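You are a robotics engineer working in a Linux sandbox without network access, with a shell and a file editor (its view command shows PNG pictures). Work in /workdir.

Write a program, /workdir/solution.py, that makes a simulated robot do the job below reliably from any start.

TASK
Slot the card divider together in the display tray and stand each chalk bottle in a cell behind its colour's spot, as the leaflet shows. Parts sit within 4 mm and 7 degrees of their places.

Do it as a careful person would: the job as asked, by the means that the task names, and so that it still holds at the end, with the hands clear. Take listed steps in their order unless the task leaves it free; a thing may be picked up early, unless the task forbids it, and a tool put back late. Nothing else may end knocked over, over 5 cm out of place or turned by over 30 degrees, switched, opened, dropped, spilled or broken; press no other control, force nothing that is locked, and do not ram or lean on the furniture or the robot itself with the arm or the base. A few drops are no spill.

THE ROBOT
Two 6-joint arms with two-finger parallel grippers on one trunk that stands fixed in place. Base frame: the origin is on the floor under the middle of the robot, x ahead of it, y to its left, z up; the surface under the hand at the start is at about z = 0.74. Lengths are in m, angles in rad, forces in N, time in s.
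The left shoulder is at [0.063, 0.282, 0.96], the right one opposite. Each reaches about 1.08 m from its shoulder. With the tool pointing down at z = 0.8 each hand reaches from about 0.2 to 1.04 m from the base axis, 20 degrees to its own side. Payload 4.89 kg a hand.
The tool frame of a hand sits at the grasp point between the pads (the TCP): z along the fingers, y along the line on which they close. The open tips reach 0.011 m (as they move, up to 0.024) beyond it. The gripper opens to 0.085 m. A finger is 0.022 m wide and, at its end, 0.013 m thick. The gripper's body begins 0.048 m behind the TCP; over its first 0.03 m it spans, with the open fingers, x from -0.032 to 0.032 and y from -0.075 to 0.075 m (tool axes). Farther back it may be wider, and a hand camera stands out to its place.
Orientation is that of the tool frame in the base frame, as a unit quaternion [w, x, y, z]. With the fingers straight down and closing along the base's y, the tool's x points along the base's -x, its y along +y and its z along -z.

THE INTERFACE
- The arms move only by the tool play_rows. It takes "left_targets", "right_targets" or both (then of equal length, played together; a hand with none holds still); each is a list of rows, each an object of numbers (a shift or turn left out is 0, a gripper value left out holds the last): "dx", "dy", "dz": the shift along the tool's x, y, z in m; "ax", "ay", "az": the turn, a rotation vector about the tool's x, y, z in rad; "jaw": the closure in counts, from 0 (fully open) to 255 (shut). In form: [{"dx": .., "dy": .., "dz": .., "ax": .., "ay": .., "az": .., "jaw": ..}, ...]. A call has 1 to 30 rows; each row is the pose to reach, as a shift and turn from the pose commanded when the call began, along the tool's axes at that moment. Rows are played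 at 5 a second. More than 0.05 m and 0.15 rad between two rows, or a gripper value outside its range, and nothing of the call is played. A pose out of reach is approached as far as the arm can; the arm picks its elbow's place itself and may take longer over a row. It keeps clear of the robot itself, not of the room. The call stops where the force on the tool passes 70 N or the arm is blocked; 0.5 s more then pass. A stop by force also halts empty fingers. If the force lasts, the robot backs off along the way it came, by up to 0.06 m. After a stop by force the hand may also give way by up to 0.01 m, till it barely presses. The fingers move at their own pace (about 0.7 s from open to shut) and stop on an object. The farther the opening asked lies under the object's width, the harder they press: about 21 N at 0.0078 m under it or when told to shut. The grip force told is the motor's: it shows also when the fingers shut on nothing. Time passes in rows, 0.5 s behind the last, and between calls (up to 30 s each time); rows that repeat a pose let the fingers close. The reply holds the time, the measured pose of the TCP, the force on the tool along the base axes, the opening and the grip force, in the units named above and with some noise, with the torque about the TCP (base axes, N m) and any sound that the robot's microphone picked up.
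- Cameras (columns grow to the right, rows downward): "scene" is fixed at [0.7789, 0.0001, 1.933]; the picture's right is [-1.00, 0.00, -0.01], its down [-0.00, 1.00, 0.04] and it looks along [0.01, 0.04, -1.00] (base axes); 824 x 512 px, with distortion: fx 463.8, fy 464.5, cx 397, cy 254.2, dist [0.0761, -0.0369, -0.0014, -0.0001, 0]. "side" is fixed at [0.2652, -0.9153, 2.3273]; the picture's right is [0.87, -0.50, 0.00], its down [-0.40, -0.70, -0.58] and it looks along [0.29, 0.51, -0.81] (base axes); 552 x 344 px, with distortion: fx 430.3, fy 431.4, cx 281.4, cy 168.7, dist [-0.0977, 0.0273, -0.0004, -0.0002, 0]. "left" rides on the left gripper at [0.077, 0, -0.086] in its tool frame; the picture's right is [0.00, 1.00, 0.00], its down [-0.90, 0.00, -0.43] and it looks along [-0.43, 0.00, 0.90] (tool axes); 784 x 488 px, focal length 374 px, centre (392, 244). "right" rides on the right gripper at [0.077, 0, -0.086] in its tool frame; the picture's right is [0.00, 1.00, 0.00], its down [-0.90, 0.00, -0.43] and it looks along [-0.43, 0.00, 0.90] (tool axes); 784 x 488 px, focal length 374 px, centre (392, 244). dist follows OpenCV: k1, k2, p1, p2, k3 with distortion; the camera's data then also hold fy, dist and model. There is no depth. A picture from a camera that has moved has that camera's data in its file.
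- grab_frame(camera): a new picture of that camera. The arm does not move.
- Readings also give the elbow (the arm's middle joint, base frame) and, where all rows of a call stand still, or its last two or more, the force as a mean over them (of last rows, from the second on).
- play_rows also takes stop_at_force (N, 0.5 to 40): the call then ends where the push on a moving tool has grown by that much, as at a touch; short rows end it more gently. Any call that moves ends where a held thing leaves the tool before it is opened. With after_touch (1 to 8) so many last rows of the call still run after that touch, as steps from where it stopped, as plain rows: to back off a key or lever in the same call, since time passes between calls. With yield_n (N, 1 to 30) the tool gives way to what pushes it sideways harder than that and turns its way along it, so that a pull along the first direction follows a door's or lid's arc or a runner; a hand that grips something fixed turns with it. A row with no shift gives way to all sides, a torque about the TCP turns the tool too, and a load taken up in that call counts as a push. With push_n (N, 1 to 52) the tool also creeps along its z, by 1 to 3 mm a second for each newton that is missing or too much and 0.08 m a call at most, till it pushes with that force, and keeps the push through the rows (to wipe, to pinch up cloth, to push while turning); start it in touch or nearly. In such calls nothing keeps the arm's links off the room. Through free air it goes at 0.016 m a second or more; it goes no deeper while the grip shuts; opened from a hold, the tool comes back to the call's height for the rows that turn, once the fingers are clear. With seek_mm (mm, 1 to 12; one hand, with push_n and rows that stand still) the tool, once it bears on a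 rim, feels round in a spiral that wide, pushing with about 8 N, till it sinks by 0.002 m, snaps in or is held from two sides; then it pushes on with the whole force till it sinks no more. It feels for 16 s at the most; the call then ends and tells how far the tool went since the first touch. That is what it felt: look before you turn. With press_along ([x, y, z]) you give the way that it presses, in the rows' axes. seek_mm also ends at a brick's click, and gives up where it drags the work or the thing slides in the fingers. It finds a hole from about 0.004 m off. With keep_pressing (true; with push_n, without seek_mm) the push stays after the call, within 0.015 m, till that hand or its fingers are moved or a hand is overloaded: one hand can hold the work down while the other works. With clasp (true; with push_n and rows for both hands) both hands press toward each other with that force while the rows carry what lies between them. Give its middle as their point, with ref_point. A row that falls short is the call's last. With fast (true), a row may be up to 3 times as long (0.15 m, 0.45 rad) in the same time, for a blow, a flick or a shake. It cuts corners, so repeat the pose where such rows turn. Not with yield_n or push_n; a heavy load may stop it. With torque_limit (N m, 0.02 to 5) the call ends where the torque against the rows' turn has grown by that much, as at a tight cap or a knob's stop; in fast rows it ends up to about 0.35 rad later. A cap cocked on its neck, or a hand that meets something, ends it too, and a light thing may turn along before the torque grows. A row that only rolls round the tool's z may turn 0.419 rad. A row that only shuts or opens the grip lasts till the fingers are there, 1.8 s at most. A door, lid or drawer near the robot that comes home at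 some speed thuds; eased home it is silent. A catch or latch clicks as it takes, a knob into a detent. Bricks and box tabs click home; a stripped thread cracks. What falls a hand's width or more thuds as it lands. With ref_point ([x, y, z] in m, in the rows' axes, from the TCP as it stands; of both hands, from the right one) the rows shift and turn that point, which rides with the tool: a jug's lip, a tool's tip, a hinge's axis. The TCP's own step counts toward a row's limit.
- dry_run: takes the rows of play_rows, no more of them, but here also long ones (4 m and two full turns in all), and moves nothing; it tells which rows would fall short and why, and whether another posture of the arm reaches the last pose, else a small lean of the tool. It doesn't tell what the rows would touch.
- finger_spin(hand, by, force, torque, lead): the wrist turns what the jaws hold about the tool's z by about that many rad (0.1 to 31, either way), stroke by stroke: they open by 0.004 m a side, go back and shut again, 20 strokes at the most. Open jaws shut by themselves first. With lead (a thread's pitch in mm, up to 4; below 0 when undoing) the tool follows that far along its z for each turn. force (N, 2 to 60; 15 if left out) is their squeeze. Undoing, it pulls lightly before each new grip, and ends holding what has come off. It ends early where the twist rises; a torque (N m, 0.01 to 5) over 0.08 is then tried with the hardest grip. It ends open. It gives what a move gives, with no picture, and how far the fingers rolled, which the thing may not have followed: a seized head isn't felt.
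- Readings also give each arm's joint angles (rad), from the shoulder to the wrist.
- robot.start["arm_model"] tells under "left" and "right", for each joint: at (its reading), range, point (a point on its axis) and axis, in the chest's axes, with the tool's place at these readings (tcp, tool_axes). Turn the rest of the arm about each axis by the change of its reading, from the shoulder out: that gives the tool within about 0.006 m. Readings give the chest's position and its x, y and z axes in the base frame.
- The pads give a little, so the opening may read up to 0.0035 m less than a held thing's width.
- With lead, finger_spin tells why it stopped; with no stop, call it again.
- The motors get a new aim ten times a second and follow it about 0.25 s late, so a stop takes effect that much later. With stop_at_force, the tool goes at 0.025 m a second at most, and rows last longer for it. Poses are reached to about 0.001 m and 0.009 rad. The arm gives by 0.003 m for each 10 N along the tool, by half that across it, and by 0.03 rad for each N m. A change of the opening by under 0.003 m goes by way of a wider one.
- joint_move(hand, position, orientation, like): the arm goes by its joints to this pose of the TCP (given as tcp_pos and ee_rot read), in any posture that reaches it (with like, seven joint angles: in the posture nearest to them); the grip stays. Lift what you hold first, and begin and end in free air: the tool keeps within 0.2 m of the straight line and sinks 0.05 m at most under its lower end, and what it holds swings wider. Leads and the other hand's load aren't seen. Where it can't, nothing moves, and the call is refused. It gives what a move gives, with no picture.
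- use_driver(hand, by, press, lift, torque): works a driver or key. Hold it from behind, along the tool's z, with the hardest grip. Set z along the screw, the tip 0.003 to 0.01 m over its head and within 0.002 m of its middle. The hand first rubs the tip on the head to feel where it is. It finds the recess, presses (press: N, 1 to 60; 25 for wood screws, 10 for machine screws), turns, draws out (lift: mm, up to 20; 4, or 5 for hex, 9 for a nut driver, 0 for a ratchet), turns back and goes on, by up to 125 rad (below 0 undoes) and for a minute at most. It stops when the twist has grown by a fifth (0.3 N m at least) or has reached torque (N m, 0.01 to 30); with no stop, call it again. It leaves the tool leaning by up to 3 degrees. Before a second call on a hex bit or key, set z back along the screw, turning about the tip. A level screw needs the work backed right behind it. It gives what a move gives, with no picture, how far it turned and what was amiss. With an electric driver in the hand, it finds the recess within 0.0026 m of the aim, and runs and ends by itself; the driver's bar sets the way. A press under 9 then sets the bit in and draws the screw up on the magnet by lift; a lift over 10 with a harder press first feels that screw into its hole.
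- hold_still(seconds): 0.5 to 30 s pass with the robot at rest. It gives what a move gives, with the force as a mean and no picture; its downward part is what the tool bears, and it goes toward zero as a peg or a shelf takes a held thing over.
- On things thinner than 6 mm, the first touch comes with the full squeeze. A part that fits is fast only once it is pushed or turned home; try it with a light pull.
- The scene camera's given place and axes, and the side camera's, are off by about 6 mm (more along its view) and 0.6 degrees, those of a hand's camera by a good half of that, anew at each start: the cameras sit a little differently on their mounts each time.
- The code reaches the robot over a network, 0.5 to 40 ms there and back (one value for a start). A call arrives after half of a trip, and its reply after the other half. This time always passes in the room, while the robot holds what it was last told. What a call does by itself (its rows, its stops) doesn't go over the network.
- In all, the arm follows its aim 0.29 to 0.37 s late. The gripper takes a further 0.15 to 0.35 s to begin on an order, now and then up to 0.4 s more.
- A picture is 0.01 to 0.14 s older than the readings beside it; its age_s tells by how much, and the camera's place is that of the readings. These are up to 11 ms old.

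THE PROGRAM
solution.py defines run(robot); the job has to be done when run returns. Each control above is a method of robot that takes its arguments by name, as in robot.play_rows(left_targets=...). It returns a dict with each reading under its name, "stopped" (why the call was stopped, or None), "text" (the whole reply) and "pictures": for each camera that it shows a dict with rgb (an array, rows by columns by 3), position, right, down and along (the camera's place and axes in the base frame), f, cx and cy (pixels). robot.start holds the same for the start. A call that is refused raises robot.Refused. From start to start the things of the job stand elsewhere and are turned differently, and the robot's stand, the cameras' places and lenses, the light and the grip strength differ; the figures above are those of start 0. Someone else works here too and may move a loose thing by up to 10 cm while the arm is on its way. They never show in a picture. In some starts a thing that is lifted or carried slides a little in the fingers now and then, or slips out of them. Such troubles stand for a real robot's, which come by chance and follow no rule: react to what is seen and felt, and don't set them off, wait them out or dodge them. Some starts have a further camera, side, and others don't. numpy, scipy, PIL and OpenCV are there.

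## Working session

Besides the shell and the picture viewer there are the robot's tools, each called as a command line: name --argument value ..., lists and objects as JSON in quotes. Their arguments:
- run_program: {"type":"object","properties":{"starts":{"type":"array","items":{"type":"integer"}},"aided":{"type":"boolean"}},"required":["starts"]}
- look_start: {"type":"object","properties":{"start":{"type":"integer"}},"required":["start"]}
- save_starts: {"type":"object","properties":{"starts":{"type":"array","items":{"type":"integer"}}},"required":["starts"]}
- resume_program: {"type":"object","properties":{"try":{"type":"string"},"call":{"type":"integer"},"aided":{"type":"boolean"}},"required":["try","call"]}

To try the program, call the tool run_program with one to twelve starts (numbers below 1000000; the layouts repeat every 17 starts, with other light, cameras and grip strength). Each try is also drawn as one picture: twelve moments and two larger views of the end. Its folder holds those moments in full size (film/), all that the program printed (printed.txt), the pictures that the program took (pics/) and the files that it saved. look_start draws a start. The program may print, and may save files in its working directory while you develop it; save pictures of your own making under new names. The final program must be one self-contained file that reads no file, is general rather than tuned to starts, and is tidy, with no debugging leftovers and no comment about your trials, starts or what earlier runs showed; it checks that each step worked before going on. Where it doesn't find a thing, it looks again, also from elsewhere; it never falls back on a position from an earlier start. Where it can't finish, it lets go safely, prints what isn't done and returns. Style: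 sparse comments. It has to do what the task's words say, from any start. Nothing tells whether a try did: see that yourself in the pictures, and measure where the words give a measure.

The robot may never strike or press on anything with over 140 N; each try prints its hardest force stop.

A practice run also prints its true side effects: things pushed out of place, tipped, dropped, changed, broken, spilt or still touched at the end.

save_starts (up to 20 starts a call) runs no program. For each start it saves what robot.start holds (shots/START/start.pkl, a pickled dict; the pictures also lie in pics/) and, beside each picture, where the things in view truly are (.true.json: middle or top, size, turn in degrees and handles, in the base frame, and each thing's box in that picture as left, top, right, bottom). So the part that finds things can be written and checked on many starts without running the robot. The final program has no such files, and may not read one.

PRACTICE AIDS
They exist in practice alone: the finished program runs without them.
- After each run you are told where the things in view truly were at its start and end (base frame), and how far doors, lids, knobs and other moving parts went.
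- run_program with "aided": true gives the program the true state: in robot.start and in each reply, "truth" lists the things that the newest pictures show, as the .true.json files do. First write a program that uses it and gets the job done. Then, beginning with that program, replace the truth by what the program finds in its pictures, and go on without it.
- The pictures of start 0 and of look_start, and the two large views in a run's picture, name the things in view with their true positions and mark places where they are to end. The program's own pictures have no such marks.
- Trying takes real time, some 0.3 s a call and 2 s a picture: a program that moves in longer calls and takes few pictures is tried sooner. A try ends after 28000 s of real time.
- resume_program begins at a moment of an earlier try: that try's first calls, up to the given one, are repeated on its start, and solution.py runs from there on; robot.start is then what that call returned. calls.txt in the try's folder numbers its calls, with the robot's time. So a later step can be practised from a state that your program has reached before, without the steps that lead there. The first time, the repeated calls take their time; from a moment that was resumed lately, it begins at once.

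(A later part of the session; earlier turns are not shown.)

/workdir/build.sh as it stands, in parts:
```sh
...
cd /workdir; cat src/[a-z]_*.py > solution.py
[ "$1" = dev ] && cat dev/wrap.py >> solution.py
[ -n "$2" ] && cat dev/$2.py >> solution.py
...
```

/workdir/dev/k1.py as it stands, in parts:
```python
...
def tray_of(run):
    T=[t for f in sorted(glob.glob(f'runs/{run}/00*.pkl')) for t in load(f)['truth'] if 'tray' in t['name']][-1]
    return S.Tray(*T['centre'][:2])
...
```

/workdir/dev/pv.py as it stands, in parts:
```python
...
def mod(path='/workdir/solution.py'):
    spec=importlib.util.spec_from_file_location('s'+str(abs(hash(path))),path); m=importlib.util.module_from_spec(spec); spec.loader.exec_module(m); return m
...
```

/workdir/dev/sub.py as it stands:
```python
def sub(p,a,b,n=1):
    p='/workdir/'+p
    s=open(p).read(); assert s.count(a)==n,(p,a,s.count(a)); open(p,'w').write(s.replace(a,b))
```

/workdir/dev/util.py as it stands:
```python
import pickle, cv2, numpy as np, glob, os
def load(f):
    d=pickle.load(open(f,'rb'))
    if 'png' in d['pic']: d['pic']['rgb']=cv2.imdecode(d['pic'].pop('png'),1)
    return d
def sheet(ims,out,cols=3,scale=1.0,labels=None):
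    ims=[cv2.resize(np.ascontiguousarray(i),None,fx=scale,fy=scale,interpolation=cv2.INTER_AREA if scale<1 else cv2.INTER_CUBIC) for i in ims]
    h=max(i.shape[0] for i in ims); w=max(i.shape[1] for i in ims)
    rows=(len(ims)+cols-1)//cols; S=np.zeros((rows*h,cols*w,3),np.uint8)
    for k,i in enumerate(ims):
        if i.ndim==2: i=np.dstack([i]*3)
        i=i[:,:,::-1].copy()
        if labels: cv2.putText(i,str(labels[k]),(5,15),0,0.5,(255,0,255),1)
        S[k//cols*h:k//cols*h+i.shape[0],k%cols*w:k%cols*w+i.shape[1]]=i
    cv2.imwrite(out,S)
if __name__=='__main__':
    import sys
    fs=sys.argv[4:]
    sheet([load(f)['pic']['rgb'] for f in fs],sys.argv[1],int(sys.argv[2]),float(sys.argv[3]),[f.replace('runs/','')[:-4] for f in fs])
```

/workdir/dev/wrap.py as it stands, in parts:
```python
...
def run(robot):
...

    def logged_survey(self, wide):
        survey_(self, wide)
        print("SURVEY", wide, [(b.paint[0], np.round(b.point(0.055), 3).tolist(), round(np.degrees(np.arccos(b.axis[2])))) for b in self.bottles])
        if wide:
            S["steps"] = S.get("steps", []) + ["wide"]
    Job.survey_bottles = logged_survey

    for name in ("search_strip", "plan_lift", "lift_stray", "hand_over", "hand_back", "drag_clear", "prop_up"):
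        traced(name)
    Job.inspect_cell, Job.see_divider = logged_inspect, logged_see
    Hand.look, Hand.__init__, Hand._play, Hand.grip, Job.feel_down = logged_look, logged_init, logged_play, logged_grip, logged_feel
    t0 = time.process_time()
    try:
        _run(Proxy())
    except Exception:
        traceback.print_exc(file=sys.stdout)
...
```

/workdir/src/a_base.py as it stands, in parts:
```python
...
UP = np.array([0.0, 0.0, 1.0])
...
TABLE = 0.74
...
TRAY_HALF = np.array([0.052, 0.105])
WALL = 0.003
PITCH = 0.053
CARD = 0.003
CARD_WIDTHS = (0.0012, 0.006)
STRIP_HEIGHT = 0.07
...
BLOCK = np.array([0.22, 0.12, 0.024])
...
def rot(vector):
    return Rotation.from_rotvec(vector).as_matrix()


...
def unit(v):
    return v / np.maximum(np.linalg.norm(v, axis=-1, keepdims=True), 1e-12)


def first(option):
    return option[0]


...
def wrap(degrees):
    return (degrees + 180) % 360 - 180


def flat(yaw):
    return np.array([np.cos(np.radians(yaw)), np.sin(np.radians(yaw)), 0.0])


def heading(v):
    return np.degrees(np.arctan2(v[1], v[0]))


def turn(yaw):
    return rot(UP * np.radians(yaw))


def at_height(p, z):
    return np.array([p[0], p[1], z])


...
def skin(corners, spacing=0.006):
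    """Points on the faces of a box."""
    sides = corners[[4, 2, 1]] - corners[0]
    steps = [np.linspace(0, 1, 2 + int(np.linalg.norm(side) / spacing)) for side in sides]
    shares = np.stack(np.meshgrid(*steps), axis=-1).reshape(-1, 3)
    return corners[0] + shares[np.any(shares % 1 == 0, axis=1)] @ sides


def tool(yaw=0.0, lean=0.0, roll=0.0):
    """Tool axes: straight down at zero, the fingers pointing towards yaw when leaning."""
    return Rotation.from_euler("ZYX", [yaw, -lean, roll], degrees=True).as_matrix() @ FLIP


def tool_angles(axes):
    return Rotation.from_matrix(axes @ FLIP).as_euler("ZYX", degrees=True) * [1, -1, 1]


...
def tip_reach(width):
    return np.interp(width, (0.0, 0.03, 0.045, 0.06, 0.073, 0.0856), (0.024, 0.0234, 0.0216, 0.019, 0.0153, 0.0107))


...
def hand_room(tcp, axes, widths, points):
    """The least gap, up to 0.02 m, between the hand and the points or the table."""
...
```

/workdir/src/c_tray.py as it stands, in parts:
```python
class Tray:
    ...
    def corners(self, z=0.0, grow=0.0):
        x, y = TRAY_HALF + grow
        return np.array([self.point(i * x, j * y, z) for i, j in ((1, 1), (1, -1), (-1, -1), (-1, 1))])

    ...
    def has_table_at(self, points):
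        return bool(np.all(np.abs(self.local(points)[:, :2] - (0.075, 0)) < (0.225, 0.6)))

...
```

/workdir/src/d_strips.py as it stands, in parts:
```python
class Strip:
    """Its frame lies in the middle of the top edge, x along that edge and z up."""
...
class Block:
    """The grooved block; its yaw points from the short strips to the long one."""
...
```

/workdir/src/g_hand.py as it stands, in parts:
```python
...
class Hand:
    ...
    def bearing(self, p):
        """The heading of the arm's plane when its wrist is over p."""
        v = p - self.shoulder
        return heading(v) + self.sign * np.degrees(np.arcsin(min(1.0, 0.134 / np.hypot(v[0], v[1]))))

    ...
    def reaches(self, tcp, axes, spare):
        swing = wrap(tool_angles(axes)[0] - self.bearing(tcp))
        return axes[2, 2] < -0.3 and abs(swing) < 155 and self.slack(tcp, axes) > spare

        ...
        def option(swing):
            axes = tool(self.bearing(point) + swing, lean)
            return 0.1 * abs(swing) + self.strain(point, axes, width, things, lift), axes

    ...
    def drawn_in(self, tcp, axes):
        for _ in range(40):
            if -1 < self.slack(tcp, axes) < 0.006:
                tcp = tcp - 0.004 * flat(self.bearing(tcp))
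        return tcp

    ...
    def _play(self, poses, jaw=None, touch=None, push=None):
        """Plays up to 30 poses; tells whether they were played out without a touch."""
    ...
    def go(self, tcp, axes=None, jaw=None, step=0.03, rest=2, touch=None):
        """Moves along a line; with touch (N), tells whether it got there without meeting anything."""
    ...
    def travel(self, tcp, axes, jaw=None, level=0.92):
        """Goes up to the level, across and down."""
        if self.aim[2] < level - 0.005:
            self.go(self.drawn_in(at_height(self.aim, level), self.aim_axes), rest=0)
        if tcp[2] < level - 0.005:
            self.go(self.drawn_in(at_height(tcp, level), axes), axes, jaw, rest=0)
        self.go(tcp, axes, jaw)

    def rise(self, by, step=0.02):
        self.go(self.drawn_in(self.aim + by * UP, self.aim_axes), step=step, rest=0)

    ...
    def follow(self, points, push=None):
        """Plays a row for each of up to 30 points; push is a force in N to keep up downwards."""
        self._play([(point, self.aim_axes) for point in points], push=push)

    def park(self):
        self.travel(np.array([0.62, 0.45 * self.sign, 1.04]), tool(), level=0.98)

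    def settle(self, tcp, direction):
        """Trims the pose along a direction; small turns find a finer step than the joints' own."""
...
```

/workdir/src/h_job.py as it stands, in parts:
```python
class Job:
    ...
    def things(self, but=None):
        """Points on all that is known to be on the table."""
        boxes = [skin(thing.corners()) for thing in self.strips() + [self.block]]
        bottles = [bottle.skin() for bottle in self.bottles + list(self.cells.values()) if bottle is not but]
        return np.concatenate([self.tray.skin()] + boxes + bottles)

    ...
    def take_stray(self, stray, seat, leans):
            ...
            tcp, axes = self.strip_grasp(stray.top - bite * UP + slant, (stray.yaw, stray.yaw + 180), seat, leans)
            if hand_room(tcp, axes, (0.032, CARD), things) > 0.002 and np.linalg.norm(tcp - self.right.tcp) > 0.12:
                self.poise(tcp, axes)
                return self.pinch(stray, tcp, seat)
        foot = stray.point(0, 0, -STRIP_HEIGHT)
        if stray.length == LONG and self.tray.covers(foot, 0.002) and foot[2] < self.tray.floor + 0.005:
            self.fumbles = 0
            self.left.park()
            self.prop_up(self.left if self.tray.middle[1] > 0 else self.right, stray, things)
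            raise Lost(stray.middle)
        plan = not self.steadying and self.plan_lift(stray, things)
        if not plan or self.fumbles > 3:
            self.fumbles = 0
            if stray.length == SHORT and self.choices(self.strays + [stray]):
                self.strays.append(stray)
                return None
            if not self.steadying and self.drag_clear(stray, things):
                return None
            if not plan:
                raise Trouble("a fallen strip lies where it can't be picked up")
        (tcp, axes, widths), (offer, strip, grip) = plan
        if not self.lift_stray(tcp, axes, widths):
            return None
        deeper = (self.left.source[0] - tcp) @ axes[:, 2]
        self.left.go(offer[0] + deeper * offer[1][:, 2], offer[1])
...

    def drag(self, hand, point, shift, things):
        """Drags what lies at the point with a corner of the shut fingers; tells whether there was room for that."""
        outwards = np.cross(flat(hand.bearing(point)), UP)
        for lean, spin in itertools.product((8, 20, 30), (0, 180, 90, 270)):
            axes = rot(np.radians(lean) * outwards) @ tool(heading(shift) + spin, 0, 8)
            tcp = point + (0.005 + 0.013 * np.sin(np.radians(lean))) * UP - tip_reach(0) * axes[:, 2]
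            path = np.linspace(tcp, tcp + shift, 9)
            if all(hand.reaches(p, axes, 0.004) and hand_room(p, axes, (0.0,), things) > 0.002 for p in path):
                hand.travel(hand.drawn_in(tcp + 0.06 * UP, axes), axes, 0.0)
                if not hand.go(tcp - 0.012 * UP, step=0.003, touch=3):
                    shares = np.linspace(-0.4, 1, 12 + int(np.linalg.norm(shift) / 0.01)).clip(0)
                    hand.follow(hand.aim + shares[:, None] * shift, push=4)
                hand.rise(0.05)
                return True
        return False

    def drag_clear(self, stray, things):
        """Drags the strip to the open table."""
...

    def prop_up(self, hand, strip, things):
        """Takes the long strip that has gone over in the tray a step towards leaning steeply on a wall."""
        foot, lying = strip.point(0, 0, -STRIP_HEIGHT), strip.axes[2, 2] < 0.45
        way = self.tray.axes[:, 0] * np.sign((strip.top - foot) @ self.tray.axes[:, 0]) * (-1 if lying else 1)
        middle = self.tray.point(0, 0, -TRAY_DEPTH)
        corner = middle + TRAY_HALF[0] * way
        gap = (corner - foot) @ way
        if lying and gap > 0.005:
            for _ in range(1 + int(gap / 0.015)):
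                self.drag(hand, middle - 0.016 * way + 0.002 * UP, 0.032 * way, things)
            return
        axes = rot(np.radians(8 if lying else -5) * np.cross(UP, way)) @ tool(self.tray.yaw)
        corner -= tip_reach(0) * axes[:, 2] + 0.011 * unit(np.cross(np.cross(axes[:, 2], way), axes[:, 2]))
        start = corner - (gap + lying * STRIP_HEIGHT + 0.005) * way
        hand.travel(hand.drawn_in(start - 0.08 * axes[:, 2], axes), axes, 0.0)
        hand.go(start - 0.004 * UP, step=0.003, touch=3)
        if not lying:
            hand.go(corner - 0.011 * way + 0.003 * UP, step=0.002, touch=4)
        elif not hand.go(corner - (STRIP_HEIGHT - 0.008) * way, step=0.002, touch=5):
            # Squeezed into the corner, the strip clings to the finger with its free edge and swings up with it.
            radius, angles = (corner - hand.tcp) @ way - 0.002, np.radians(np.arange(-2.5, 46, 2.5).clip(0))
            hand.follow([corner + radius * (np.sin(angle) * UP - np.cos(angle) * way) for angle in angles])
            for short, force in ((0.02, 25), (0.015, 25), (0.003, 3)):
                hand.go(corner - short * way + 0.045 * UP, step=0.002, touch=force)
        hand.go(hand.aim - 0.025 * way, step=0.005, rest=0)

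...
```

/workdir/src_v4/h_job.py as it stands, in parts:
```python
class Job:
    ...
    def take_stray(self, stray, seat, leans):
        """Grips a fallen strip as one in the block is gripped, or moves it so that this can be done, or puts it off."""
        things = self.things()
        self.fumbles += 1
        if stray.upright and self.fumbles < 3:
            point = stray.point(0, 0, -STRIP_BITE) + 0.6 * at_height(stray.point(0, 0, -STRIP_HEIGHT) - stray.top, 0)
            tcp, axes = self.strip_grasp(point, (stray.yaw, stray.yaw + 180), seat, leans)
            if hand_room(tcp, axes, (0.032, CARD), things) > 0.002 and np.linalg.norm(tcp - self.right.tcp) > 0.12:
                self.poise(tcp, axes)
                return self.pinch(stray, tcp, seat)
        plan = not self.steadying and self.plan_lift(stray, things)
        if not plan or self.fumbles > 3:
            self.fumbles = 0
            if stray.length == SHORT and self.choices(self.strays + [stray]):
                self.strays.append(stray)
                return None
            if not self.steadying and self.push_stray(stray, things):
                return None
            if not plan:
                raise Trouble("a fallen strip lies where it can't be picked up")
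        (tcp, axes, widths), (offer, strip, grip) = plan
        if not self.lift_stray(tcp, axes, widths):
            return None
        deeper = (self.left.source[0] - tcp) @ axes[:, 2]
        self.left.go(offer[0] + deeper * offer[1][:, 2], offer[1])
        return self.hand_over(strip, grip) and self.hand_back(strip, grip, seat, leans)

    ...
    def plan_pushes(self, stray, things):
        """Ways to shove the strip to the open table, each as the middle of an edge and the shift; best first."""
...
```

run_program --starts '[15,13,2,5,10,1]' --aided true

```text
start 15: the program ran to its end; ended at 1065 s after 354 calls; force stops 0; side effects: none; picture: runs/052_start15/film.png
truly, at the start (base frame, m): long divider strip middle [0.789, 0.154, 0.783], turned -119.0 degrees; short divider strip middle [0.645, 0.236, 0.783], turned -119.0 degrees; short divider strip middle [0.693, 0.209, 0.783], turned -119.0 degrees; short divider strip middle [0.741, 0.181, 0.783], turned -119.0 degrees; red chalk bottle middle [0.788, -0.55, 0.795], turned 157.0 degrees; red chalk bottle middle [0.696, -0.542, 0.795], turned -30.0 degrees; yellow chalk bottle middle [0.622, -0.338, 0.795], turned -109.0 degrees; yellow chalk bottle middle [0.92, -0.477, 0.795], turned -105.0 degrees; blue chalk bottle middle [0.76, -0.357, 0.795], turned 58.0 degrees; blue chalk bottle middle [0.733, -0.464, 0.795], turned 101.0 degrees; green chalk bottle middle [0.836, -0.359, 0.795], turned -157.0 degrees; green chalk bottle middle [0.629, -0.439, 0.795], turned -27.0 degrees; grooved block middle [0.717, 0.195, 0.752], turned -119.0 degrees; display tray middle [0.74, -0.15, 0.775], turned -90.0 degrees
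truly, at the end (base frame, m): long divider strip middle [0.789, 0.154, 0.783], turned -119.0 degrees; short divider strip middle [0.723, 0.294, 0.755], turned -27.0 degrees; short divider strip middle [0.694, 0.206, 0.783], turned -119.0 degrees; short divider strip middle [0.741, 0.181, 0.783], turned -119.0 degrees; red chalk bottle middle [0.788, -0.55, 0.795], turned 157.0 degrees; red chalk bottle middle [0.696, -0.542, 0.795], turned -30.0 degrees; yellow chalk bottle middle [0.622, -0.338, 0.795], turned -109.0 degrees; yellow chalk bottle middle [0.92, -0.477, 0.795], turned -105.0 degrees; blue chalk bottle middle [0.76, -0.357, 0.795], turned 58.0 degrees; blue chalk bottle middle [0.733, -0.464, 0.795], turned 101.0 degrees; green chalk bottle middle [0.836, -0.359, 0.795], turned -157.0 degrees; green chalk bottle middle [0.629, -0.439, 0.795], turned -27.0 degrees; grooved block middle [0.717, 0.195, 0.752], turned -119.0 degrees; display tray middle [0.74, -0.15, 0.775], turned -90.0 degrees
DROPPED [-0.05  0.08] [([0.722, 0.294, 0.755], -26.0, 69)]
| search plan! drag search plan! drag search plan! drag search plan! drag search plan! drag search plan! drag search plan! drag search plan! drag
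Not finished: gave up. Still to place: 4 of the 4 strips and 8 of the 8 bottles.

start 13: the program ran to its end; ended at 1372 s after 468 calls; force stops 0; side effects: none; picture: runs/052_start13/film.png
truly, at the start (base frame, m): long divider strip middle [0.853, 0.284, 0.783], turned -91.0 degrees; short divider strip middle [0.688, 0.287, 0.783], turned -91.0 degrees; short divider strip middle [0.743, 0.286, 0.783], turned -91.0 degrees; short divider strip middle [0.798, 0.285, 0.783], turned -91.0 degrees; red chalk bottle middle [0.829, -0.468, 0.795], turned 155.0 degrees; red chalk bottle middle [0.65, -0.475, 0.795], turned 14.0 degrees; yellow chalk bottle middle [0.641, -0.237, 0.795], turned -82.0 degrees; yellow chalk bottle middle [0.893, -0.29, 0.795], turned -135.0 degrees; blue chalk bottle middle [0.733, -0.265, 0.795], turned 54.0 degrees; blue chalk bottle middle [0.757, -0.385, 0.795], turned 82.0 degrees; green chalk bottle middle [0.881, -0.193, 0.795], turned 12.0 degrees; green chalk bottle middle [0.638, -0.313, 0.795], turned -101.0 degrees; grooved block middle [0.771, 0.286, 0.752], turned -91.0 degrees; display tray middle [0.74, -0.05, 0.775], turned -90.0 degrees
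truly, at the end (base frame, m): long divider strip middle [0.853, 0.284, 0.783], turned -91.0 degrees; short divider strip middle [0.722, 0.154, 0.775], turned 75.0 degrees; short divider strip middle [0.743, 0.286, 0.783], turned -91.0 degrees; short divider strip middle [0.798, 0.285, 0.783], turned -91.0 degrees; red chalk bottle middle [0.829, -0.468, 0.795], turned 155.0 degrees; red chalk bottle middle [0.65, -0.475, 0.795], turned 14.0 degrees; yellow chalk bottle middle [0.641, -0.237, 0.795], turned -82.0 degrees; yellow chalk bottle middle [0.893, -0.29, 0.795], turned -135.0 degrees; blue chalk bottle middle [0.733, -0.265, 0.795], turned 54.0 degrees; blue chalk bottle middle [0.757, -0.385, 0.795], turned 82.0 degrees; green chalk bottle middle [0.881, -0.193, 0.795], turned 12.0 degrees; green chalk bottle middle [0.638, -0.313, 0.795], turned -101.0 degrees; grooved block middle [0.771, 0.286, 0.752], turned -91.0 degrees
DROPPED [-0.12  0.  ] [([0.661, 0.286, 0.765], -92.0, 90)]
DROPPED [-0.12  0.01] [([0.649, 0.297, 0.759], 89.0, 60)]
DROPPED [-0.12  0.  ] [([0.643, 0.287, 0.758], 78.0, 68)]
| search plan lift over back | search plan! drag search plan! drag search plan! drag search plan! drag search plan! drag search plan lift over back | search plan lift over back
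Not finished: practice ends here. Still to place: 4 of the 4 strips and 8 of the 8 bottles.

start 2: the program ran to its end; ended at 1059 s after 358 calls; force stops 0; side effects: none; picture: runs/052_start2/film.png
truly, at the start (base frame, m): long divider strip middle [0.942, 0.278, 0.783], turned -107.0 degrees; short divider strip middle [0.784, 0.326, 0.783], turned -107.0 degrees; short divider strip middle [0.837, 0.31, 0.783], turned -107.0 degrees; short divider strip middle [0.889, 0.294, 0.783], turned -107.0 degrees; red chalk bottle middle [0.794, -0.386, 0.795], turned 148.0 degrees; red chalk bottle middle [0.678, -0.389, 0.795], turned -8.0 degrees; yellow chalk bottle middle [0.71, -0.222, 0.795], turned -87.0 degrees; yellow chalk bottle middle [0.883, -0.358, 0.795], turned -95.0 degrees; blue chalk bottle middle [0.79, -0.229, 0.795], turned 46.0 degrees; blue chalk bottle middle [0.777, -0.309, 0.795], turned 93.0 degrees; green chalk bottle middle [0.922, -0.219, 0.795], turned -149.0 degrees; green chalk bottle middle [0.673, -0.304, 0.795], turned -15.0 degrees; display tray middle [0.79, 0.0, 0.775], turned -90.0 degrees; grooved block middle [0.863, 0.302, 0.752], turned -107.0 degrees
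truly, at the end (base frame, m): long divider strip middle [0.942, 0.278, 0.783], turned -107.0 degrees; short divider strip middle [0.747, 0.351, 0.758], turned -107.0 degrees; short divider strip middle [0.837, 0.31, 0.783], turned -107.0 degrees; short divider strip middle [0.889, 0.294, 0.783], turned -107.0 degrees; red chalk bottle middle [0.794, -0.386, 0.795], turned 148.0 degrees; red chalk bottle middle [0.678, -0.389, 0.795], turned -8.0 degrees; yellow chalk bottle middle [0.71, -0.222, 0.795], turned -87.0 degrees; yellow chalk bottle middle [0.883, -0.358, 0.795], turned -95.0 degrees; blue chalk bottle middle [0.79, -0.229, 0.795], turned 46.0 degrees; blue chalk bottle middle [0.777, -0.309, 0.795], turned 93.0 degrees; green chalk bottle middle [0.922, -0.219, 0.795], turned -149.0 degrees; green chalk bottle middle [0.673, -0.304, 0.795], turned -15.0 degrees; grooved block middle [0.863, 0.302, 0.752], turned -107.0 degrees
DROPPED [-0.12  0.01] [([0.749, 0.35, 0.758], -107.0, 61)]
| search plan! drag search plan! drag search plan! drag search plan! drag search plan! drag search plan! drag search plan! drag search plan! drag
Not finished: gave up. Still to place: 4 of the 4 strips and 8 of the 8 bottles.

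start 5: the program ran to its end; ended at 1549 s after 529 calls; force stops 0; side effects: none; picture: runs/052_start5/film.png
truly, at the start (base frame, m): long divider strip middle [0.937, 0.11, 0.783], turned -97.0 degrees; short divider strip middle [0.774, 0.131, 0.783], turned -97.0 degrees; short divider strip middle [0.828, 0.124, 0.783], turned -97.0 degrees; short divider strip middle [0.883, 0.117, 0.783], turned -97.0 degrees; red chalk bottle middle [0.801, -0.5, 0.795], turned 147.0 degrees; red chalk bottle middle [0.634, -0.527, 0.795], turned 25.0 degrees; yellow chalk bottle middle [0.621, -0.295, 0.795], turned -64.0 degrees; yellow chalk bottle middle [0.908, -0.302, 0.795], turned -72.0 degrees; blue chalk bottle middle [0.718, -0.301, 0.795], turned 44.0 degrees; blue chalk bottle middle [0.805, -0.402, 0.795], turned 77.0 degrees; green chalk bottle middle [0.821, -0.299, 0.795], turned -143.0 degrees; green chalk bottle middle [0.666, -0.387, 0.795], turned -29.0 degrees; display tray middle [0.74, -0.1, 0.775], turned -90.0 degrees; grooved block middle [0.856, 0.12, 0.752], turned -97.0 degrees
truly, at the end (base frame, m): long divider strip middle [0.938, 0.11, 0.783], turned -97.0 degrees; short divider strip middle [0.728, 0.146, 0.756], turned 83.0 degrees; short divider strip middle [0.83, 0.122, 0.783], turned -97.0 degrees; short divider strip middle [0.883, 0.116, 0.783], turned -97.0 degrees; red chalk bottle middle [0.801, -0.5, 0.795], turned 147.0 degrees; red chalk bottle middle [0.634, -0.527, 0.795], turned 25.0 degrees; yellow chalk bottle middle [0.621, -0.295, 0.795], turned -64.0 degrees; yellow chalk bottle middle [0.908, -0.302, 0.795], turned -72.0 degrees; blue chalk bottle middle [0.718, -0.301, 0.795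], turned 44.0 degrees; blue chalk bottle middle [0.805, -0.402, 0.795], turned 77.0 degrees; green chalk bottle middle [0.821, -0.299, 0.795], turned -143.0 degrees; green chalk bottle middle [0.666, -0.387, 0.795], turned -29.0 degrees
DROPPED [-0.05  0.08] [([0.823, 0.208, 0.757], 6.0, 70)]
DROPPED [-0.02  0.08] [([0.851, 0.223, 0.741], -5.0, 90)]
DROPPED [-0.12  0.  ] [([0.729, 0.146, 0.757], 83.0, 64)]
| search plan lift over back | search plan! drag search plan lift over back | search plan! drag search plan! drag search plan! drag search plan! drag search plan! drag search plan! drag search plan! drag search plan! drag
Not finished: gave up. Still to place: 4 of the 4 strips and 8 of the 8 bottles.

start 10: the program ran to its end; ended at 1478 s after 510 calls; force stops 0; side effects: none; picture: runs/052_start10/film.png
truly, at the start (base frame, m): long divider strip middle [0.89, 0.293, 0.783], turned -91.0 degrees; short divider strip middle [0.725, 0.295, 0.783], turned -91.0 degrees; short divider strip middle [0.78, 0.295, 0.783], turned -91.0 degrees; short divider strip middle [0.835, 0.294, 0.783], turned -91.0 degrees; red chalk bottle middle [0.891, -0.355, 0.795], turned 132.0 degrees; red chalk bottle middle [0.724, -0.396, 0.795], turned -17.0 degrees; yellow chalk bottle middle [0.697, -0.172, 0.795], turned -94.0 degrees; yellow chalk bottle middle [0.936, -0.266, 0.795], turned -61.0 degrees; blue chalk bottle middle [0.811, -0.144, 0.795], turned 59.0 degrees; blue chalk bottle middle [0.79, -0.295, 0.795], turned 126.0 degrees; green chalk bottle middle [0.924, -0.168, 0.795], turned -22.0 degrees; green chalk bottle middle [0.678, -0.274, 0.795], turned -59.0 degrees; display tray middle [0.79, 0.05, 0.775], turned -90.0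 degrees
truly, at the end (base frame, m): long divider strip middle [0.89, 0.293, 0.783], turned -91.0 degrees; short divider strip middle [0.737, 0.221, 0.758], turned 180.0 degrees; short divider strip middle [0.78, 0.303, 0.783], turned -91.0 degrees; short divider strip middle [0.835, 0.294, 0.783], turned -91.0 degrees; red chalk bottle middle [0.891, -0.355, 0.795], turned 132.0 degrees; red chalk bottle middle [0.724, -0.396, 0.795], turned -17.0 degrees; yellow chalk bottle middle [0.697, -0.172, 0.795], turned -94.0 degrees; yellow chalk bottle middle [0.936, -0.266, 0.795], turned -61.0 degrees; blue chalk bottle middle [0.811, -0.144, 0.795], turned 59.0 degrees; blue chalk bottle middle [0.79, -0.295, 0.795], turned 126.0 degrees; green chalk bottle middle [0.924, -0.168, 0.795], turned -22.0 degrees; green chalk bottle middle [0.678, -0.274, 0.795], turned -59.0 degrees; grooved block middle [0.808, 0.294, 0.752], turned -91.0 degrees
DROPPED [-0.12  0.  ] [([0.635, 0.271, 0.741], -67.0, 90)]
DROPPED [-0.12  0.02] [([0.633, 0.292, 0.741], 110.0, 90)]
DROPPED [-0.06 -0.08] [([0.746, 0.224, 0.764], 170.0, 49)]
| search plan lift over back | search plan lift over back | search plan! drag search plan! drag search plan! drag search plan! drag search plan! drag search plan! drag search plan! drag search plan! drag
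Not finished: gave up. Still to place: 4 of the 4 strips and 8 of the 8 bottles.

start 1: the program ran to its end; ended at 1047 s after 348 calls; force stops 0; side effects: none; picture: runs/052_start1/film.png
truly, at the start (base frame, m): long divider strip middle [0.804, 0.282, 0.783], turned -70.0 degrees; short divider strip middle [0.649, 0.226, 0.783], turned -70.0 degrees; short divider strip middle [0.701, 0.245, 0.783], turned -70.0 degrees; short divider strip middle [0.753, 0.264, 0.783], turned -70.0 degrees; red chalk bottle middle [0.805, -0.486, 0.795], turned 174.0 degrees; red chalk bottle middle [0.64, -0.518, 0.795], turned -18.0 degrees; yellow chalk bottle middle [0.638, -0.305, 0.795], turned -62.0 degrees; yellow chalk bottle middle [0.948, -0.377, 0.795], turned -119.0 degrees; blue chalk bottle middle [0.719, -0.317, 0.795], turned 34.0 degrees; blue chalk bottle middle [0.858, -0.416, 0.795], turned 78.0 degrees; green chalk bottle middle [0.901, -0.252, 0.795], turned 160.0 degrees; green chalk bottle middle [0.737, -0.398, 0.795], turned -14.0 degrees; grooved block middle [0.727, 0.254, 0.752], turned -70.0 degrees; display tray middle [0.74, -0.1, 0.775], turned -90.0 degrees
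truly, at the end (base frame, m): long divider strip middle [0.804, 0.282, 0.783], turned -70.0 degrees; short divider strip middle [0.692, 0.152, 0.756], turned 16.0 degrees; short divider strip middle [0.701, 0.246, 0.783], turned -70.0 degrees; short divider strip middle [0.753, 0.264, 0.783], turned -70.0 degrees; red chalk bottle middle [0.805, -0.486, 0.795], turned 174.0 degrees; red chalk bottle middle [0.64, -0.518, 0.795], turned -18.0 degrees; yellow chalk bottle middle [0.638, -0.305, 0.795], turned -62.0 degrees; yellow chalk bottle middle [0.948, -0.377, 0.795], turned -119.0 degrees; blue chalk bottle middle [0.719, -0.317, 0.795], turned 34.0 degrees; blue chalk bottle middle [0.858, -0.416, 0.795], turned 78.0 degrees; green chalk bottle middle [0.901, -0.252, 0.795], turned 160.0 degrees; green chalk bottle middle [0.737, -0.398, 0.795], turned -14.0 degrees; grooved block middle [0.727, 0.254, 0.752], turned -70.0 degrees
DROPPED [-0.07 -0.08] [([0.691, 0.153, 0.756], 15.0, 68)]
| search plan! drag search plan! drag search plan! drag search plan! drag search plan! drag search plan! drag search plan! drag search plan! drag
Not finished: gave up. Still to place: 4 of the 4 strips and 8 of the 8 bottles.
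```

```bash
cd /workdir; for s in 2 15 1; do echo == $s; grep "^<< search\|^STOP\|^MOVED\|^TEXT" runs/052_start$s/log.txt | sed "s/ \[('.*//; s/ R \[.*//" | cut -c1-170 | sed -n 1,9p; done
```

```text
== 2
MOVED 113.0  short divider strip [0.74, 0.353, 0.829] [0.749, 0.35, 0.758] -105.0 -107.0 61
<< search_strip call 82 Strip(101 mid [0.7494 0.3502 0.7578] yaw -107 pitch -0 tilt 62)
STOP 226.4 take_stray/drag_clear/drag stopped in row 23 (left hand): the force on the to L [0.7448, 0.3465, 0.789]
<< search_strip call 119 Strip(101 mid [0.7493 0.3504 0.7581] yaw 73 pitch -1 tilt 63)
STOP 334.8 take_stray/drag_clear/drag stopped in row 23 (left hand): the force on the to L [0.7455, 0.3465, 0.7894]
<< search_strip call 156 Strip(101 mid [0.7491 0.3507 0.7579] yaw 73 pitch -0 tilt 63)
STOP 451.5 take_stray/drag_clear/drag stopped in row 23 (left hand): the force on the to L [0.7443, 0.3476, 0.7885]
<< search_strip call 193 Strip(101 mid [0.7488 0.3503 0.7581] yaw -107 pitch -0 tilt 62)
STOP 559.0 take_stray/drag_clear/drag stopped in row 23 (left hand): the force on the to L [0.7444, 0.3474, 0.7884]
== 15
MOVED 118.1  short divider strip [0.718, 0.29, 0.829] [0.722, 0.294, 0.755] -24.0 -26.0 69
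<< search_strip call 78 Strip(101 mid [0.7214 0.294  0.7549] yaw 154 pitch 0 tilt 69)
STOP 224.5 take_stray/drag_clear/drag stopped in row 24 (left hand): the force on the to L [0.7217, 0.2956, 0.7836]
<< search_strip call 116 Strip(101 mid [0.7218 0.294  0.754 ] yaw -26 pitch 0 tilt 70)
STOP 344.2 take_stray/drag_clear/drag stopped in row 23 (left hand): the force on the to L [0.7217, 0.2952, 0.7841]
<< search_strip call 154 Strip(101 mid [0.7217 0.2937 0.7545] yaw 154 pitch 1 tilt 70)
STOP 465.2 take_stray/drag_clear/drag stopped in row 23 (left hand): the force on the to L [0.7219, 0.2938, 0.7846]
<< search_strip call 192 Strip(101 mid [0.7214 0.2938 0.7547] yaw 154 pitch 1 tilt 70)
STOP 578.2 take_stray/drag_clear/drag stopped in row 24 (left hand): the force on the to L [0.7211, 0.2943, 0.7843]
== 1
MOVED 116.2  short divider strip [0.692, 0.152, 0.829] [0.691, 0.153, 0.756] 11.0 15.0 68
<< search_strip call 79 Strip(101 mid [0.6911 0.1529 0.7558] yaw -165 pitch 1 tilt 68)
STOP 226.7 take_stray/drag_clear/drag stopped in row 23 (left hand): the force on the to L [0.686, 0.1508, 0.786]
<< search_strip call 116 Strip(101 mid [0.6914 0.153  0.7561] yaw 15 pitch -2 tilt 68)
STOP 336.3 take_stray/drag_clear/drag stopped in row 22 (left hand): the force on the to L [0.6857, 0.152, 0.7865]
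<< search_strip call 153 Strip(101 mid [0.6914 0.153  0.7552] yaw 15 pitch -2 tilt 69)
STOP 454.8 take_stray/drag_clear/drag stopped in row 22 (left hand): the force on the to L [0.6865, 0.1512, 0.7859]
<< search_strip call 190 Strip(101 mid [0.6914 0.1529 0.7561] yaw 16 pitch -1 tilt 68)
STOP 566.9 take_stray/drag_clear/drag stopped in row 23 (left hand): the force on the to L [0.6863, 0.1506, 0.7857]
```

```bash
cd /workdir; python3 dev/util.py dev/o.png 3 0.6 $(ls runs/052_start2/*search_strip.pkl | sed -n '6p;8p;10p') $(ls runs/052_start15/*search_strip.pkl | sed -n '6p;8p;10p')
```

```text
(no output)
```

View /workdir/dev/o.png

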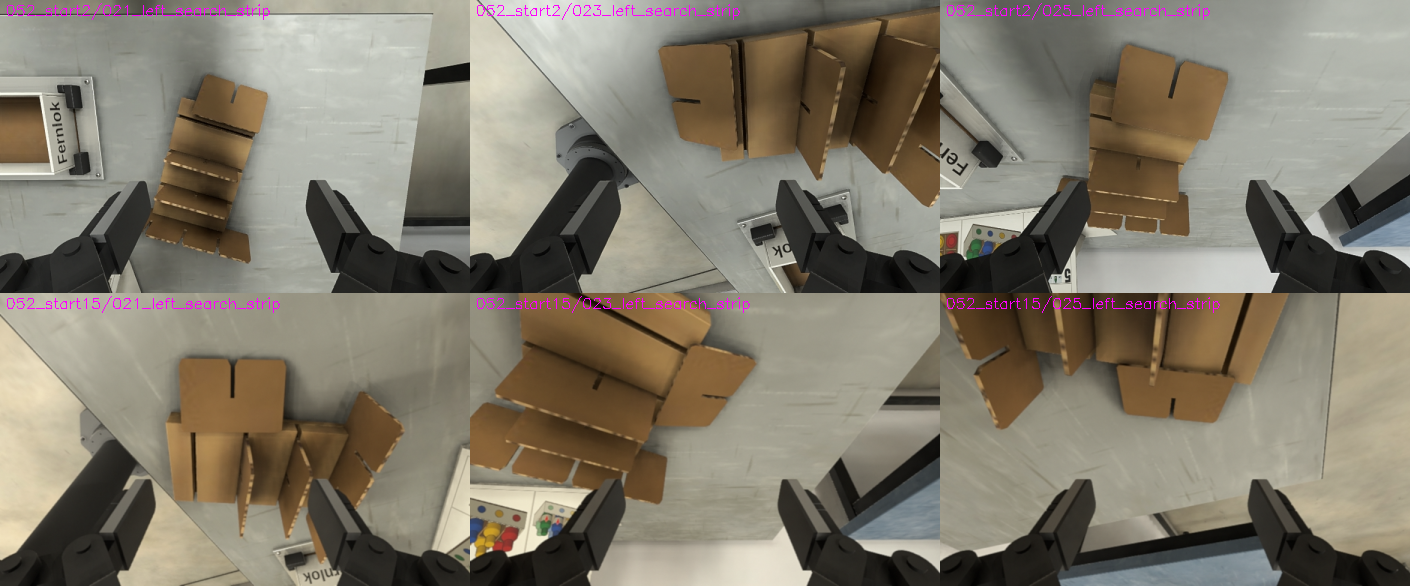

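```bash
cd /workdir; grep -n "def slide" -A8 src_v4/g_hand.py; grep -n "def plan_pushes" -A36 src_v4/h_job.py; grep -n JIG src_v4/*.py | head -3; grep "^<< search\|^<< push\|^<< plan" runs/042_start117/log.txt | cut -c1-140; grep -h "^<< search" runs/052_start{13,5,10}/log.txt | cut -c1-100 | awk '{print $6,$7,$8,$9,$10,$11,$12,$13,$14,$15,$16,$17}' | head -40
```

```text
176:    def slide(self, shift, push):
177-        """Moves sideways; with push (N), the fingertips keep to what is under them."""
178-        self._play([(self.aim + s * shift, self.aim_axes) for s in np.linspace(-0.15, 1, 30).clip(0)], push=push)
179-
180-    def park(self):
181-        self.travel(np.array([0.62, 0.45 * self.sign, 1.04]), tool(), level=0.98)
182-
183-    def settle(self, tcp, direction):
184-        """Trims the pose along a direction; small turns find a finer step than the joints' own."""
477:    def plan_pushes(self, stray, things):
478-        """Ways to shove the strip to the open table, each as the middle of an edge and the shift; best first."""
479-        body, options = skin(stray.corners(), 0.012), []
480-        solid, footprint = cKDTree(things), cKDTree(things[:, :2])
481-        edges = [stray.point(side * stray.length / 2, 0, -STRIP_HEIGHT / 2) for side in (1, -1)]
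482-        edges += [stray.top, stray.point(0, 0, -STRIP_HEIGHT)]
483-        for edge, way in itertools.product(edges, (0.05, 0.08, 0.12, 0.17)):
484-            shift = way * flat(heading(stray.middle - edge))
485-            gaps = [solid.query(body + s * shift + 0.008 * UP)[0].min() for s in np.linspace(0, 1, 9)]
486-            end = (body + shift)[:, :2]
487-            if min(gaps) > min(0.005, gaps[0] - 0.002) and np.all(np.abs(end - (0.81, 0.2)) < (0.24, 0.42)):
488-                room = np.minimum(footprint.query(end)[0], 0.03)
489-                far = max(0.0, stray.middle[0] + shift[0] - 0.88)
490-                options.append((0.1 * way + 0.3 * far - room.min() - room.mean(), edge, shift))
491-        return [option[1:] for option in sorted(options, key=first)]
492-
493-    def push_stray(self, stray, things):
494-        hand, around = self.left, np.concatenate([things, skin(stray.corners())])
495-        for edge, shift in self.plan_pushes(stray, things):
496-            start = edge - 0.02 * unit(shift)
497-            outwards = np.cross(flat(hand.bearing(start)), UP)
498-            for level, lean, spin in itertools.product((0, JIG_PLATE, BLOCK[2]), (0, 15, 30), (0, 180, 90, 270)):
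499-                axes = rot(np.radians(lean) * outwards) @ tool(heading(shift) + spin)
500-                tip = at_height(start, TABLE + level + 0.003 + 0.013 * np.sin(np.radians(lean)))
501-                tcp = tip - tip_reach(0) * axes[:, 2]
502-                path = [tcp + s * (shift + 0.008 * unit(shift)) for s in np.linspace(0, 1, 9)]
503-                clear = (hand.reaches(p, axes, 0.004) and hand_room(p, axes, (0.0,), things) > 0.002 for p in path)
504-                if TABLE + level < edge[2] and hand_room(tcp, axes, (0.0,), around) > 0.002 and all(clear):
505-                    hand.travel(hand.drawn_in(tcp + 0.06 * UP, axes), axes, 0.0)
506-                    hovering = hand.go(tcp - 0.0045 * UP, step=0.003, touch=3)
507-                    hand.slide(path[-1] - tcp, None if hovering and level == BLOCK[2] else 2)
508-                    hand.rise(0.05)
509-                    return True
510-        return False
511-
512-    # The bottles
513-
src_v4/a_base.py:22:JIG_PLATE = 0.006
src_v4/h_job.py:498:            for level, lean, spin in itertools.product((0, JIG_PLATE, BLOCK[2]), (0, 15, 30), (0, 180, 90, 270)):
<< search_strip call 98 Strip(101 mid [0.6107 0.2546 0.759 ] yaw 61 pitch -0 tilt 118) [('long ', [0.74, -0.15, 0.785], -90.0, 0), ('short',
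<< search_strip call 184 Strip(101 mid [0.6106 0.2548 0.7584] yaw 61 pitch 1 tilt 119) [('long ', [0.74, -0.15, 0.785], -90.0, 0), ('short',
<< plan_lift call 184 None [('long ', [0.74, -0.15, 0.785], -90.0, 0), ('short', [0.61, 0.255, 0.759], -119.0, 120), ('short', [0.74, -0.097
<< push_stray call 184 False [('long ', [0.74, -0.15, 0.785], -90.0, 0), ('short', [0.61, 0.255, 0.759], -119.0, 120), ('short', [0.74, -0.0
mid [0.6614 0.2866 0.7655] yaw 88 pitch 0 tilt 90) [('long ',
mid [0.649 0.2974 0.7586] yaw -91 pitch 0 tilt 62) [('long ',
mid [0.6458 0.2984 0.7579] yaw -91 pitch 0 tilt 64) [('long ',
mid [0.6454 0.2989 0.7577] yaw 89 pitch -1 tilt 63) [('long ',
mid [0.6444 0.2993 0.7574] yaw 88 pitch 1 tilt 64) [('long ',
mid [0.6404 0.3008 0.7566] yaw 86 pitch 1 tilt 66) [('long ',
mid [0.6311 0.3063 0.7557] yaw -100 pitch -3 tilt 71) [('long ',
mid [0.6434 0.2869 0.7582] yaw -102 pitch -5 tilt 68) [('long ',
mid [0.8229 0.2079 0.7569] yaw -173 pitch 4 tilt 71) [('long ',
mid [0.8506 0.2229 0.7415] yaw 175 pitch 0 tilt 90) [('long ',
mid [0.8742 0.2632 0.7415] yaw 176 pitch 0 tilt 90) [('long ',
mid [0.7293 0.146 0.7568] yaw 83 pitch -0 tilt 65) [('long ',
mid [0.7291 0.1459 0.7565] yaw -97 pitch 0 tilt 64) [('long ',
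mid [0.729 0.1457 0.7564] yaw -97 pitch 0 tilt 65) [('long ',
mid [0.729 0.1456 0.7562] yaw 82 pitch -0 tilt 65) [('long ',
mid [0.729 0.1456 0.7565] yaw -97 pitch -0 tilt 64) [('long ',
mid [0.7287 0.1457 0.7564] yaw -97 pitch 0 tilt 65) [('long ',
mid [0.7285 0.1458 0.756 ] yaw -98 pitch 0 tilt 64) [('long
mid [0.7286 0.1456 0.7561] yaw -97 pitch 0 tilt 65) [('long ',
mid [0.6357 0.2712 0.7415] yaw 113 pitch 0 tilt 90) [('long ',
mid [0.6329 0.292 0.7415] yaw -70 pitch 0 tilt 90) [('long ',
mid [0.7461 0.2245 0.7636] yaw -10 pitch 0 tilt 48) [('long ',
mid [0.7413 0.2215 0.7579] yaw -1 pitch 0 tilt 61) [('long ',
mid [0.7412 0.2212 0.7577] yaw -1 pitch -0 tilt 62) [('long ',
mid [0.7402 0.2212 0.7578] yaw -1 pitch -0 tilt 62) [('long ',
mid [0.7384 0.2212 0.7586] yaw 0 pitch 1 tilt 61) [('long ',
mid [0.7386 0.2211 0.758 ] yaw -0 pitch 0 tilt 62) [('long
mid [0.7371 0.221 0.758 ] yaw -0 pitch 0 tilt 61) [('long
mid [0.737 0.221 0.7582] yaw -1 pitch 0 tilt 62) [('long ',
```

```bash
cd /workdir; python3 - <<'EOF'
import sys; sys.path.insert(0,'/workdir/dev')
from sub import sub
s=open('/workdir/src/h_job.py').read()
a=s.index('    def drag(self'); b=s.index('    def prop_up(')
s=s[:a]+'''    def plan_pushes(self, stray, things):
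        """Ways to shove the strip to the open table, each as a point on an edge and the shift; best first."""
        body, options = skin(stray.corners(), 0.012), []
        solid, footprint = cKDTree(things), cKDTree(things[:, :2])
        half = stray.axes.T * np.array([[stray.length], [CARD], [STRIP_HEIGHT]]) / 2
        for (out, along), side, askew, way in itertools.product((half[[0, 2]], half[[2, 0]]), (1, -1), (0, 30, -30),
                                                                (0.03, 0.05, 0.08, 0.12, 0.17)):
            shift = way * flat(heading(-side * out) + askew)
            gaps = [solid.query(body + s * shift + 0.008 * UP)[0].min() for s in np.linspace(0, 1, 9)]
            if min(gaps) > min(0.005, gaps[0] - 0.002) and self.tray.has_table_at(body + shift):
                room = np.minimum(footprint.query((body + shift)[:, :2])[0], 0.03)
                far = max(0.0, stray.middle[0] + shift[0] - 0.88)
                cost = 0.1 * way + 0.3 * far + 0.0003 * abs(askew) - room.min() - room.mean()
                options += [(cost + 0.03 * abs(off), stray.middle + side * out + off * along, shift)
                            for off in (0, 0.5, -0.5)]
        return [option[1:] for option in sorted(options, key=first)]

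    def push_stray(self, stray, things):
        hand, around = self.left, np.concatenate([things, skin(stray.corners())])
        for edge, shift in self.plan_pushes(stray, things):
            start = edge - 0.02 * unit(shift)
            outwards = np.cross(flat(hand.bearing(start)), UP)
            for level, lean, spin in itertools.product((0, JIG_PLATE, BLOCK[2]), (0, 15, 30), (0, 180, 90, 270)):
                axes = rot(np.radians(lean) * outwards) @ tool(heading(shift) + spin)
                tip = at_height(start, TABLE + level + 0.003 + 0.013 * np.sin(np.radians(lean)))
                tcp = tip - tip_reach(0) * axes[:, 2]
                path = np.linspace(tcp, tcp + shift + 0.008 * unit(shift), 9)
                clear = (hand.reaches(p, axes, 0.004) and hand_room(p, axes, (0.0,), things) > 0.002 for p in path)
                if TABLE + level < edge[2] and hand_room(tcp, axes, (0.0,), around) > 0.002 and all(clear):
                    hand.travel(hand.drawn_in(tcp + 0.06 * UP, axes), axes, 0.0)
                    hovering = hand.go(tcp - 0.0045 * UP, step=0.003, touch=3)
                    hand.slide(path[-1] - tcp, 30, None if hovering and level == BLOCK[2] else 2)
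                    hand.rise(0.05)
                    return True
        return False

'''+s[b:]
open('/workdir/src/h_job.py','w').write(s)
sub('src/h_job.py','self.drag_clear(stray, things)','self.push_stray(stray, things)')
sub('src/h_job.py','''            for _ in range(1 + int(gap / 0.015)):
                self.drag(hand, middle - 0.016 * way + 0.002 * UP, 0.032 * way, things)
            return
''','''            # Quick strokes with one corner of the fingers drag it along best.
            axes = tool(self.tray.yaw, 8, 8)
            start = middle - 0.016 * way - tip_reach(0) * axes[:, 2]
            hand.travel(start + 0.04 * UP, axes, 0.0)
            for _ in range(1 + int(gap / 0.015)):
                hand.go(start + 0.014 * UP, step=0.01)
                if not hand.go(start, step=0.003, touch=3):
                    hand.slide(0.032 * way, 15, 4)
                hand.rise(0.008)
            return
''')
sub('src/h_job.py','def prop_up(self, hand, strip, things):','def prop_up(self, hand, strip):')
sub('src/h_job.py','else self.right, stray, things)','else self.right, stray)')
sub('src/h_job.py','''            hand.follow([corner + radius * (np.sin(angle) * UP - np.cos(angle) * way) for angle in angles])
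''','''            hand.follow(corner + radius * (np.outer(np.sin(angles), UP) - np.outer(np.cos(angles), way)))
''')
sub('src/g_hand.py','''        """Plays a row for each of up to 30 points; push is a force in N to keep up downwards."""
        self._play([(point, self.aim_axes) for point in points], push=push)
''','''        self._play([(point, self.aim_axes) for point in points], push=push)

    def slide(self, shift, rows, push):
        """Moves sideways; with push (N), the fingertips keep to what is under them."""
        self.follow(self.aim + np.outer(np.linspace(-4 / (rows - 5), 1, rows).clip(0), shift), push)
''')
sub('src/a_base.py','''WALL = 0.003
''','''WALL = 0.003
JIG_PLATE = 0.006
''')
sub('dev/wrap.py','"drag_clear"','"push_stray"')
EOF
cat > dev/k5.py <<'EOF'
import sys,glob,re,time; sys.path.insert(0,'/workdir/dev')
from pv import *; from util import load
from k1 import tray_of
S=mod()
np.set_printoptions(precision=3,suppress=True,linewidth=200)
class R:
    start={s+k:v for s in ('left','right') for k,v in (('_tcp_pos',[0.6,0,1]),('_ee_rot',[0,0,1,0]))}
for run,mid,yaw,tilt,grooves in [('052_start2',(0.7494,0.3502,0.7578),-107,62,[2,3,0]),('052_start15',(0.7214,0.294,0.7549),154,69,[2,3,0]),('052_start1',(0.6911,0.1529,0.7558),-165,68,[2,3,0]),
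    ('052_start13',(0.649,0.2974,0.7586),-91,62,[2,3,0]),('052_start5',(0.7293,0.146,0.7568),83,65,[2,3,0]),('052_start10',(0.7461,0.2245,0.7636),-10,48,[2,3,0]),('052_start10',(0.7413,0.2215,0.7579),-1,61,[2,3,0]),('042_start117',(0.6107,0.2546,0.759),61,62,[])]:
    J=S.Job(R); J.tray=tray_of(run); J.grooves=grooves
    b=[t for f in sorted(glob.glob(f'runs/{run}/01*.pkl')) for t in load(f)['truth'] if 'block' in t['name']][0]
    J.block=S.Block(*b['centre'][:2],b['yaw']+90)
    ax=max((S.turn(yaw)@S.rot([s*np.radians(tilt),0,0]) for s in (1,-1)),key=lambda a:a[:,2]@(J.block.foot-mid))
    st=S.Strip(S.SHORT,np.array(mid)+0.035*ax[:,2],ax)
    h=J.left; rec=[]
    h.travel=lambda tcp,axes,jaw: rec.append(('start',tcp-0.06*S.UP+0.024*axes[:,2]-mid,np.round(S.tool_angles(axes))))
    h.go=lambda *a,**k: False; h.rise=lambda *a: None
    h.slide=lambda shift,rows,push: rec.append(('shift',shift))
    t=time.time(); ok=J.push_stray(st,J.things()); print(run,'up',ax[:,2],ok,rec,round(time.time()-t,1))
EOF
./build.sh; python3 dev/k5.py | sed 's/array//g'
```

```text
052_start2 up [ 0.844 -0.258  0.469] True [('start', ([ 0.049, -0.015,  0.009]), ([-17.,  -0.,   0.])), ('shift', ([-0.055,  0.017,  0.   ]))] 0.5
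052_start15 up [-0.409 -0.839  0.358] True [('start', ([-0.046, -0.036,  0.012]), ([-26.,  -0.,   0.])), ('shift', ([0.025, 0.052, 0.   ]))] 1.8
052_start1 up [-0.24   0.896  0.375] True [('start', ([-0.014,  0.051,  0.011]), ([15., -0.,  0.])), ('shift', ([ 0.015, -0.056,  0.   ]))] 0.5
052_start13 up [ 0.883 -0.015  0.469] True [('start', ([-0.001, -0.07 , -0.003]), ([-0., 30., -3.])), ('shift', ([0.003, 0.178, 0.   ]))] 0.4
052_start5 up [ 0.9   -0.11   0.423] True [('start', ([ 0.051, -0.006,  0.01 ]), ([-7., -0.,  0.])), ('shift', ([-0.058,  0.007,  0.   ]))] 0.5
052_start10 up [0.129 0.732 0.669] True [('start', ([ 0.069, -0.012, -0.015]), ([-100.,   -0.,    0.])), ('shift', ([-0.037,  0.007,  0.   ]))] 0.8
052_start10 up [0.015 0.874 0.485] True [('start', ([ 0.07 , -0.001, -0.009]), ([-91.,  -0.,   0.])), ('shift', ([-0.058,  0.001,  0.   ]))] 0.4
042_start117 up [ 0.772 -0.428  0.469] True [('start', ([-0.021, -0.069,  0.008]), ([61., -0.,  0.])), ('shift', ([0.062, 0.112, 0.   ]))] 0.5
```

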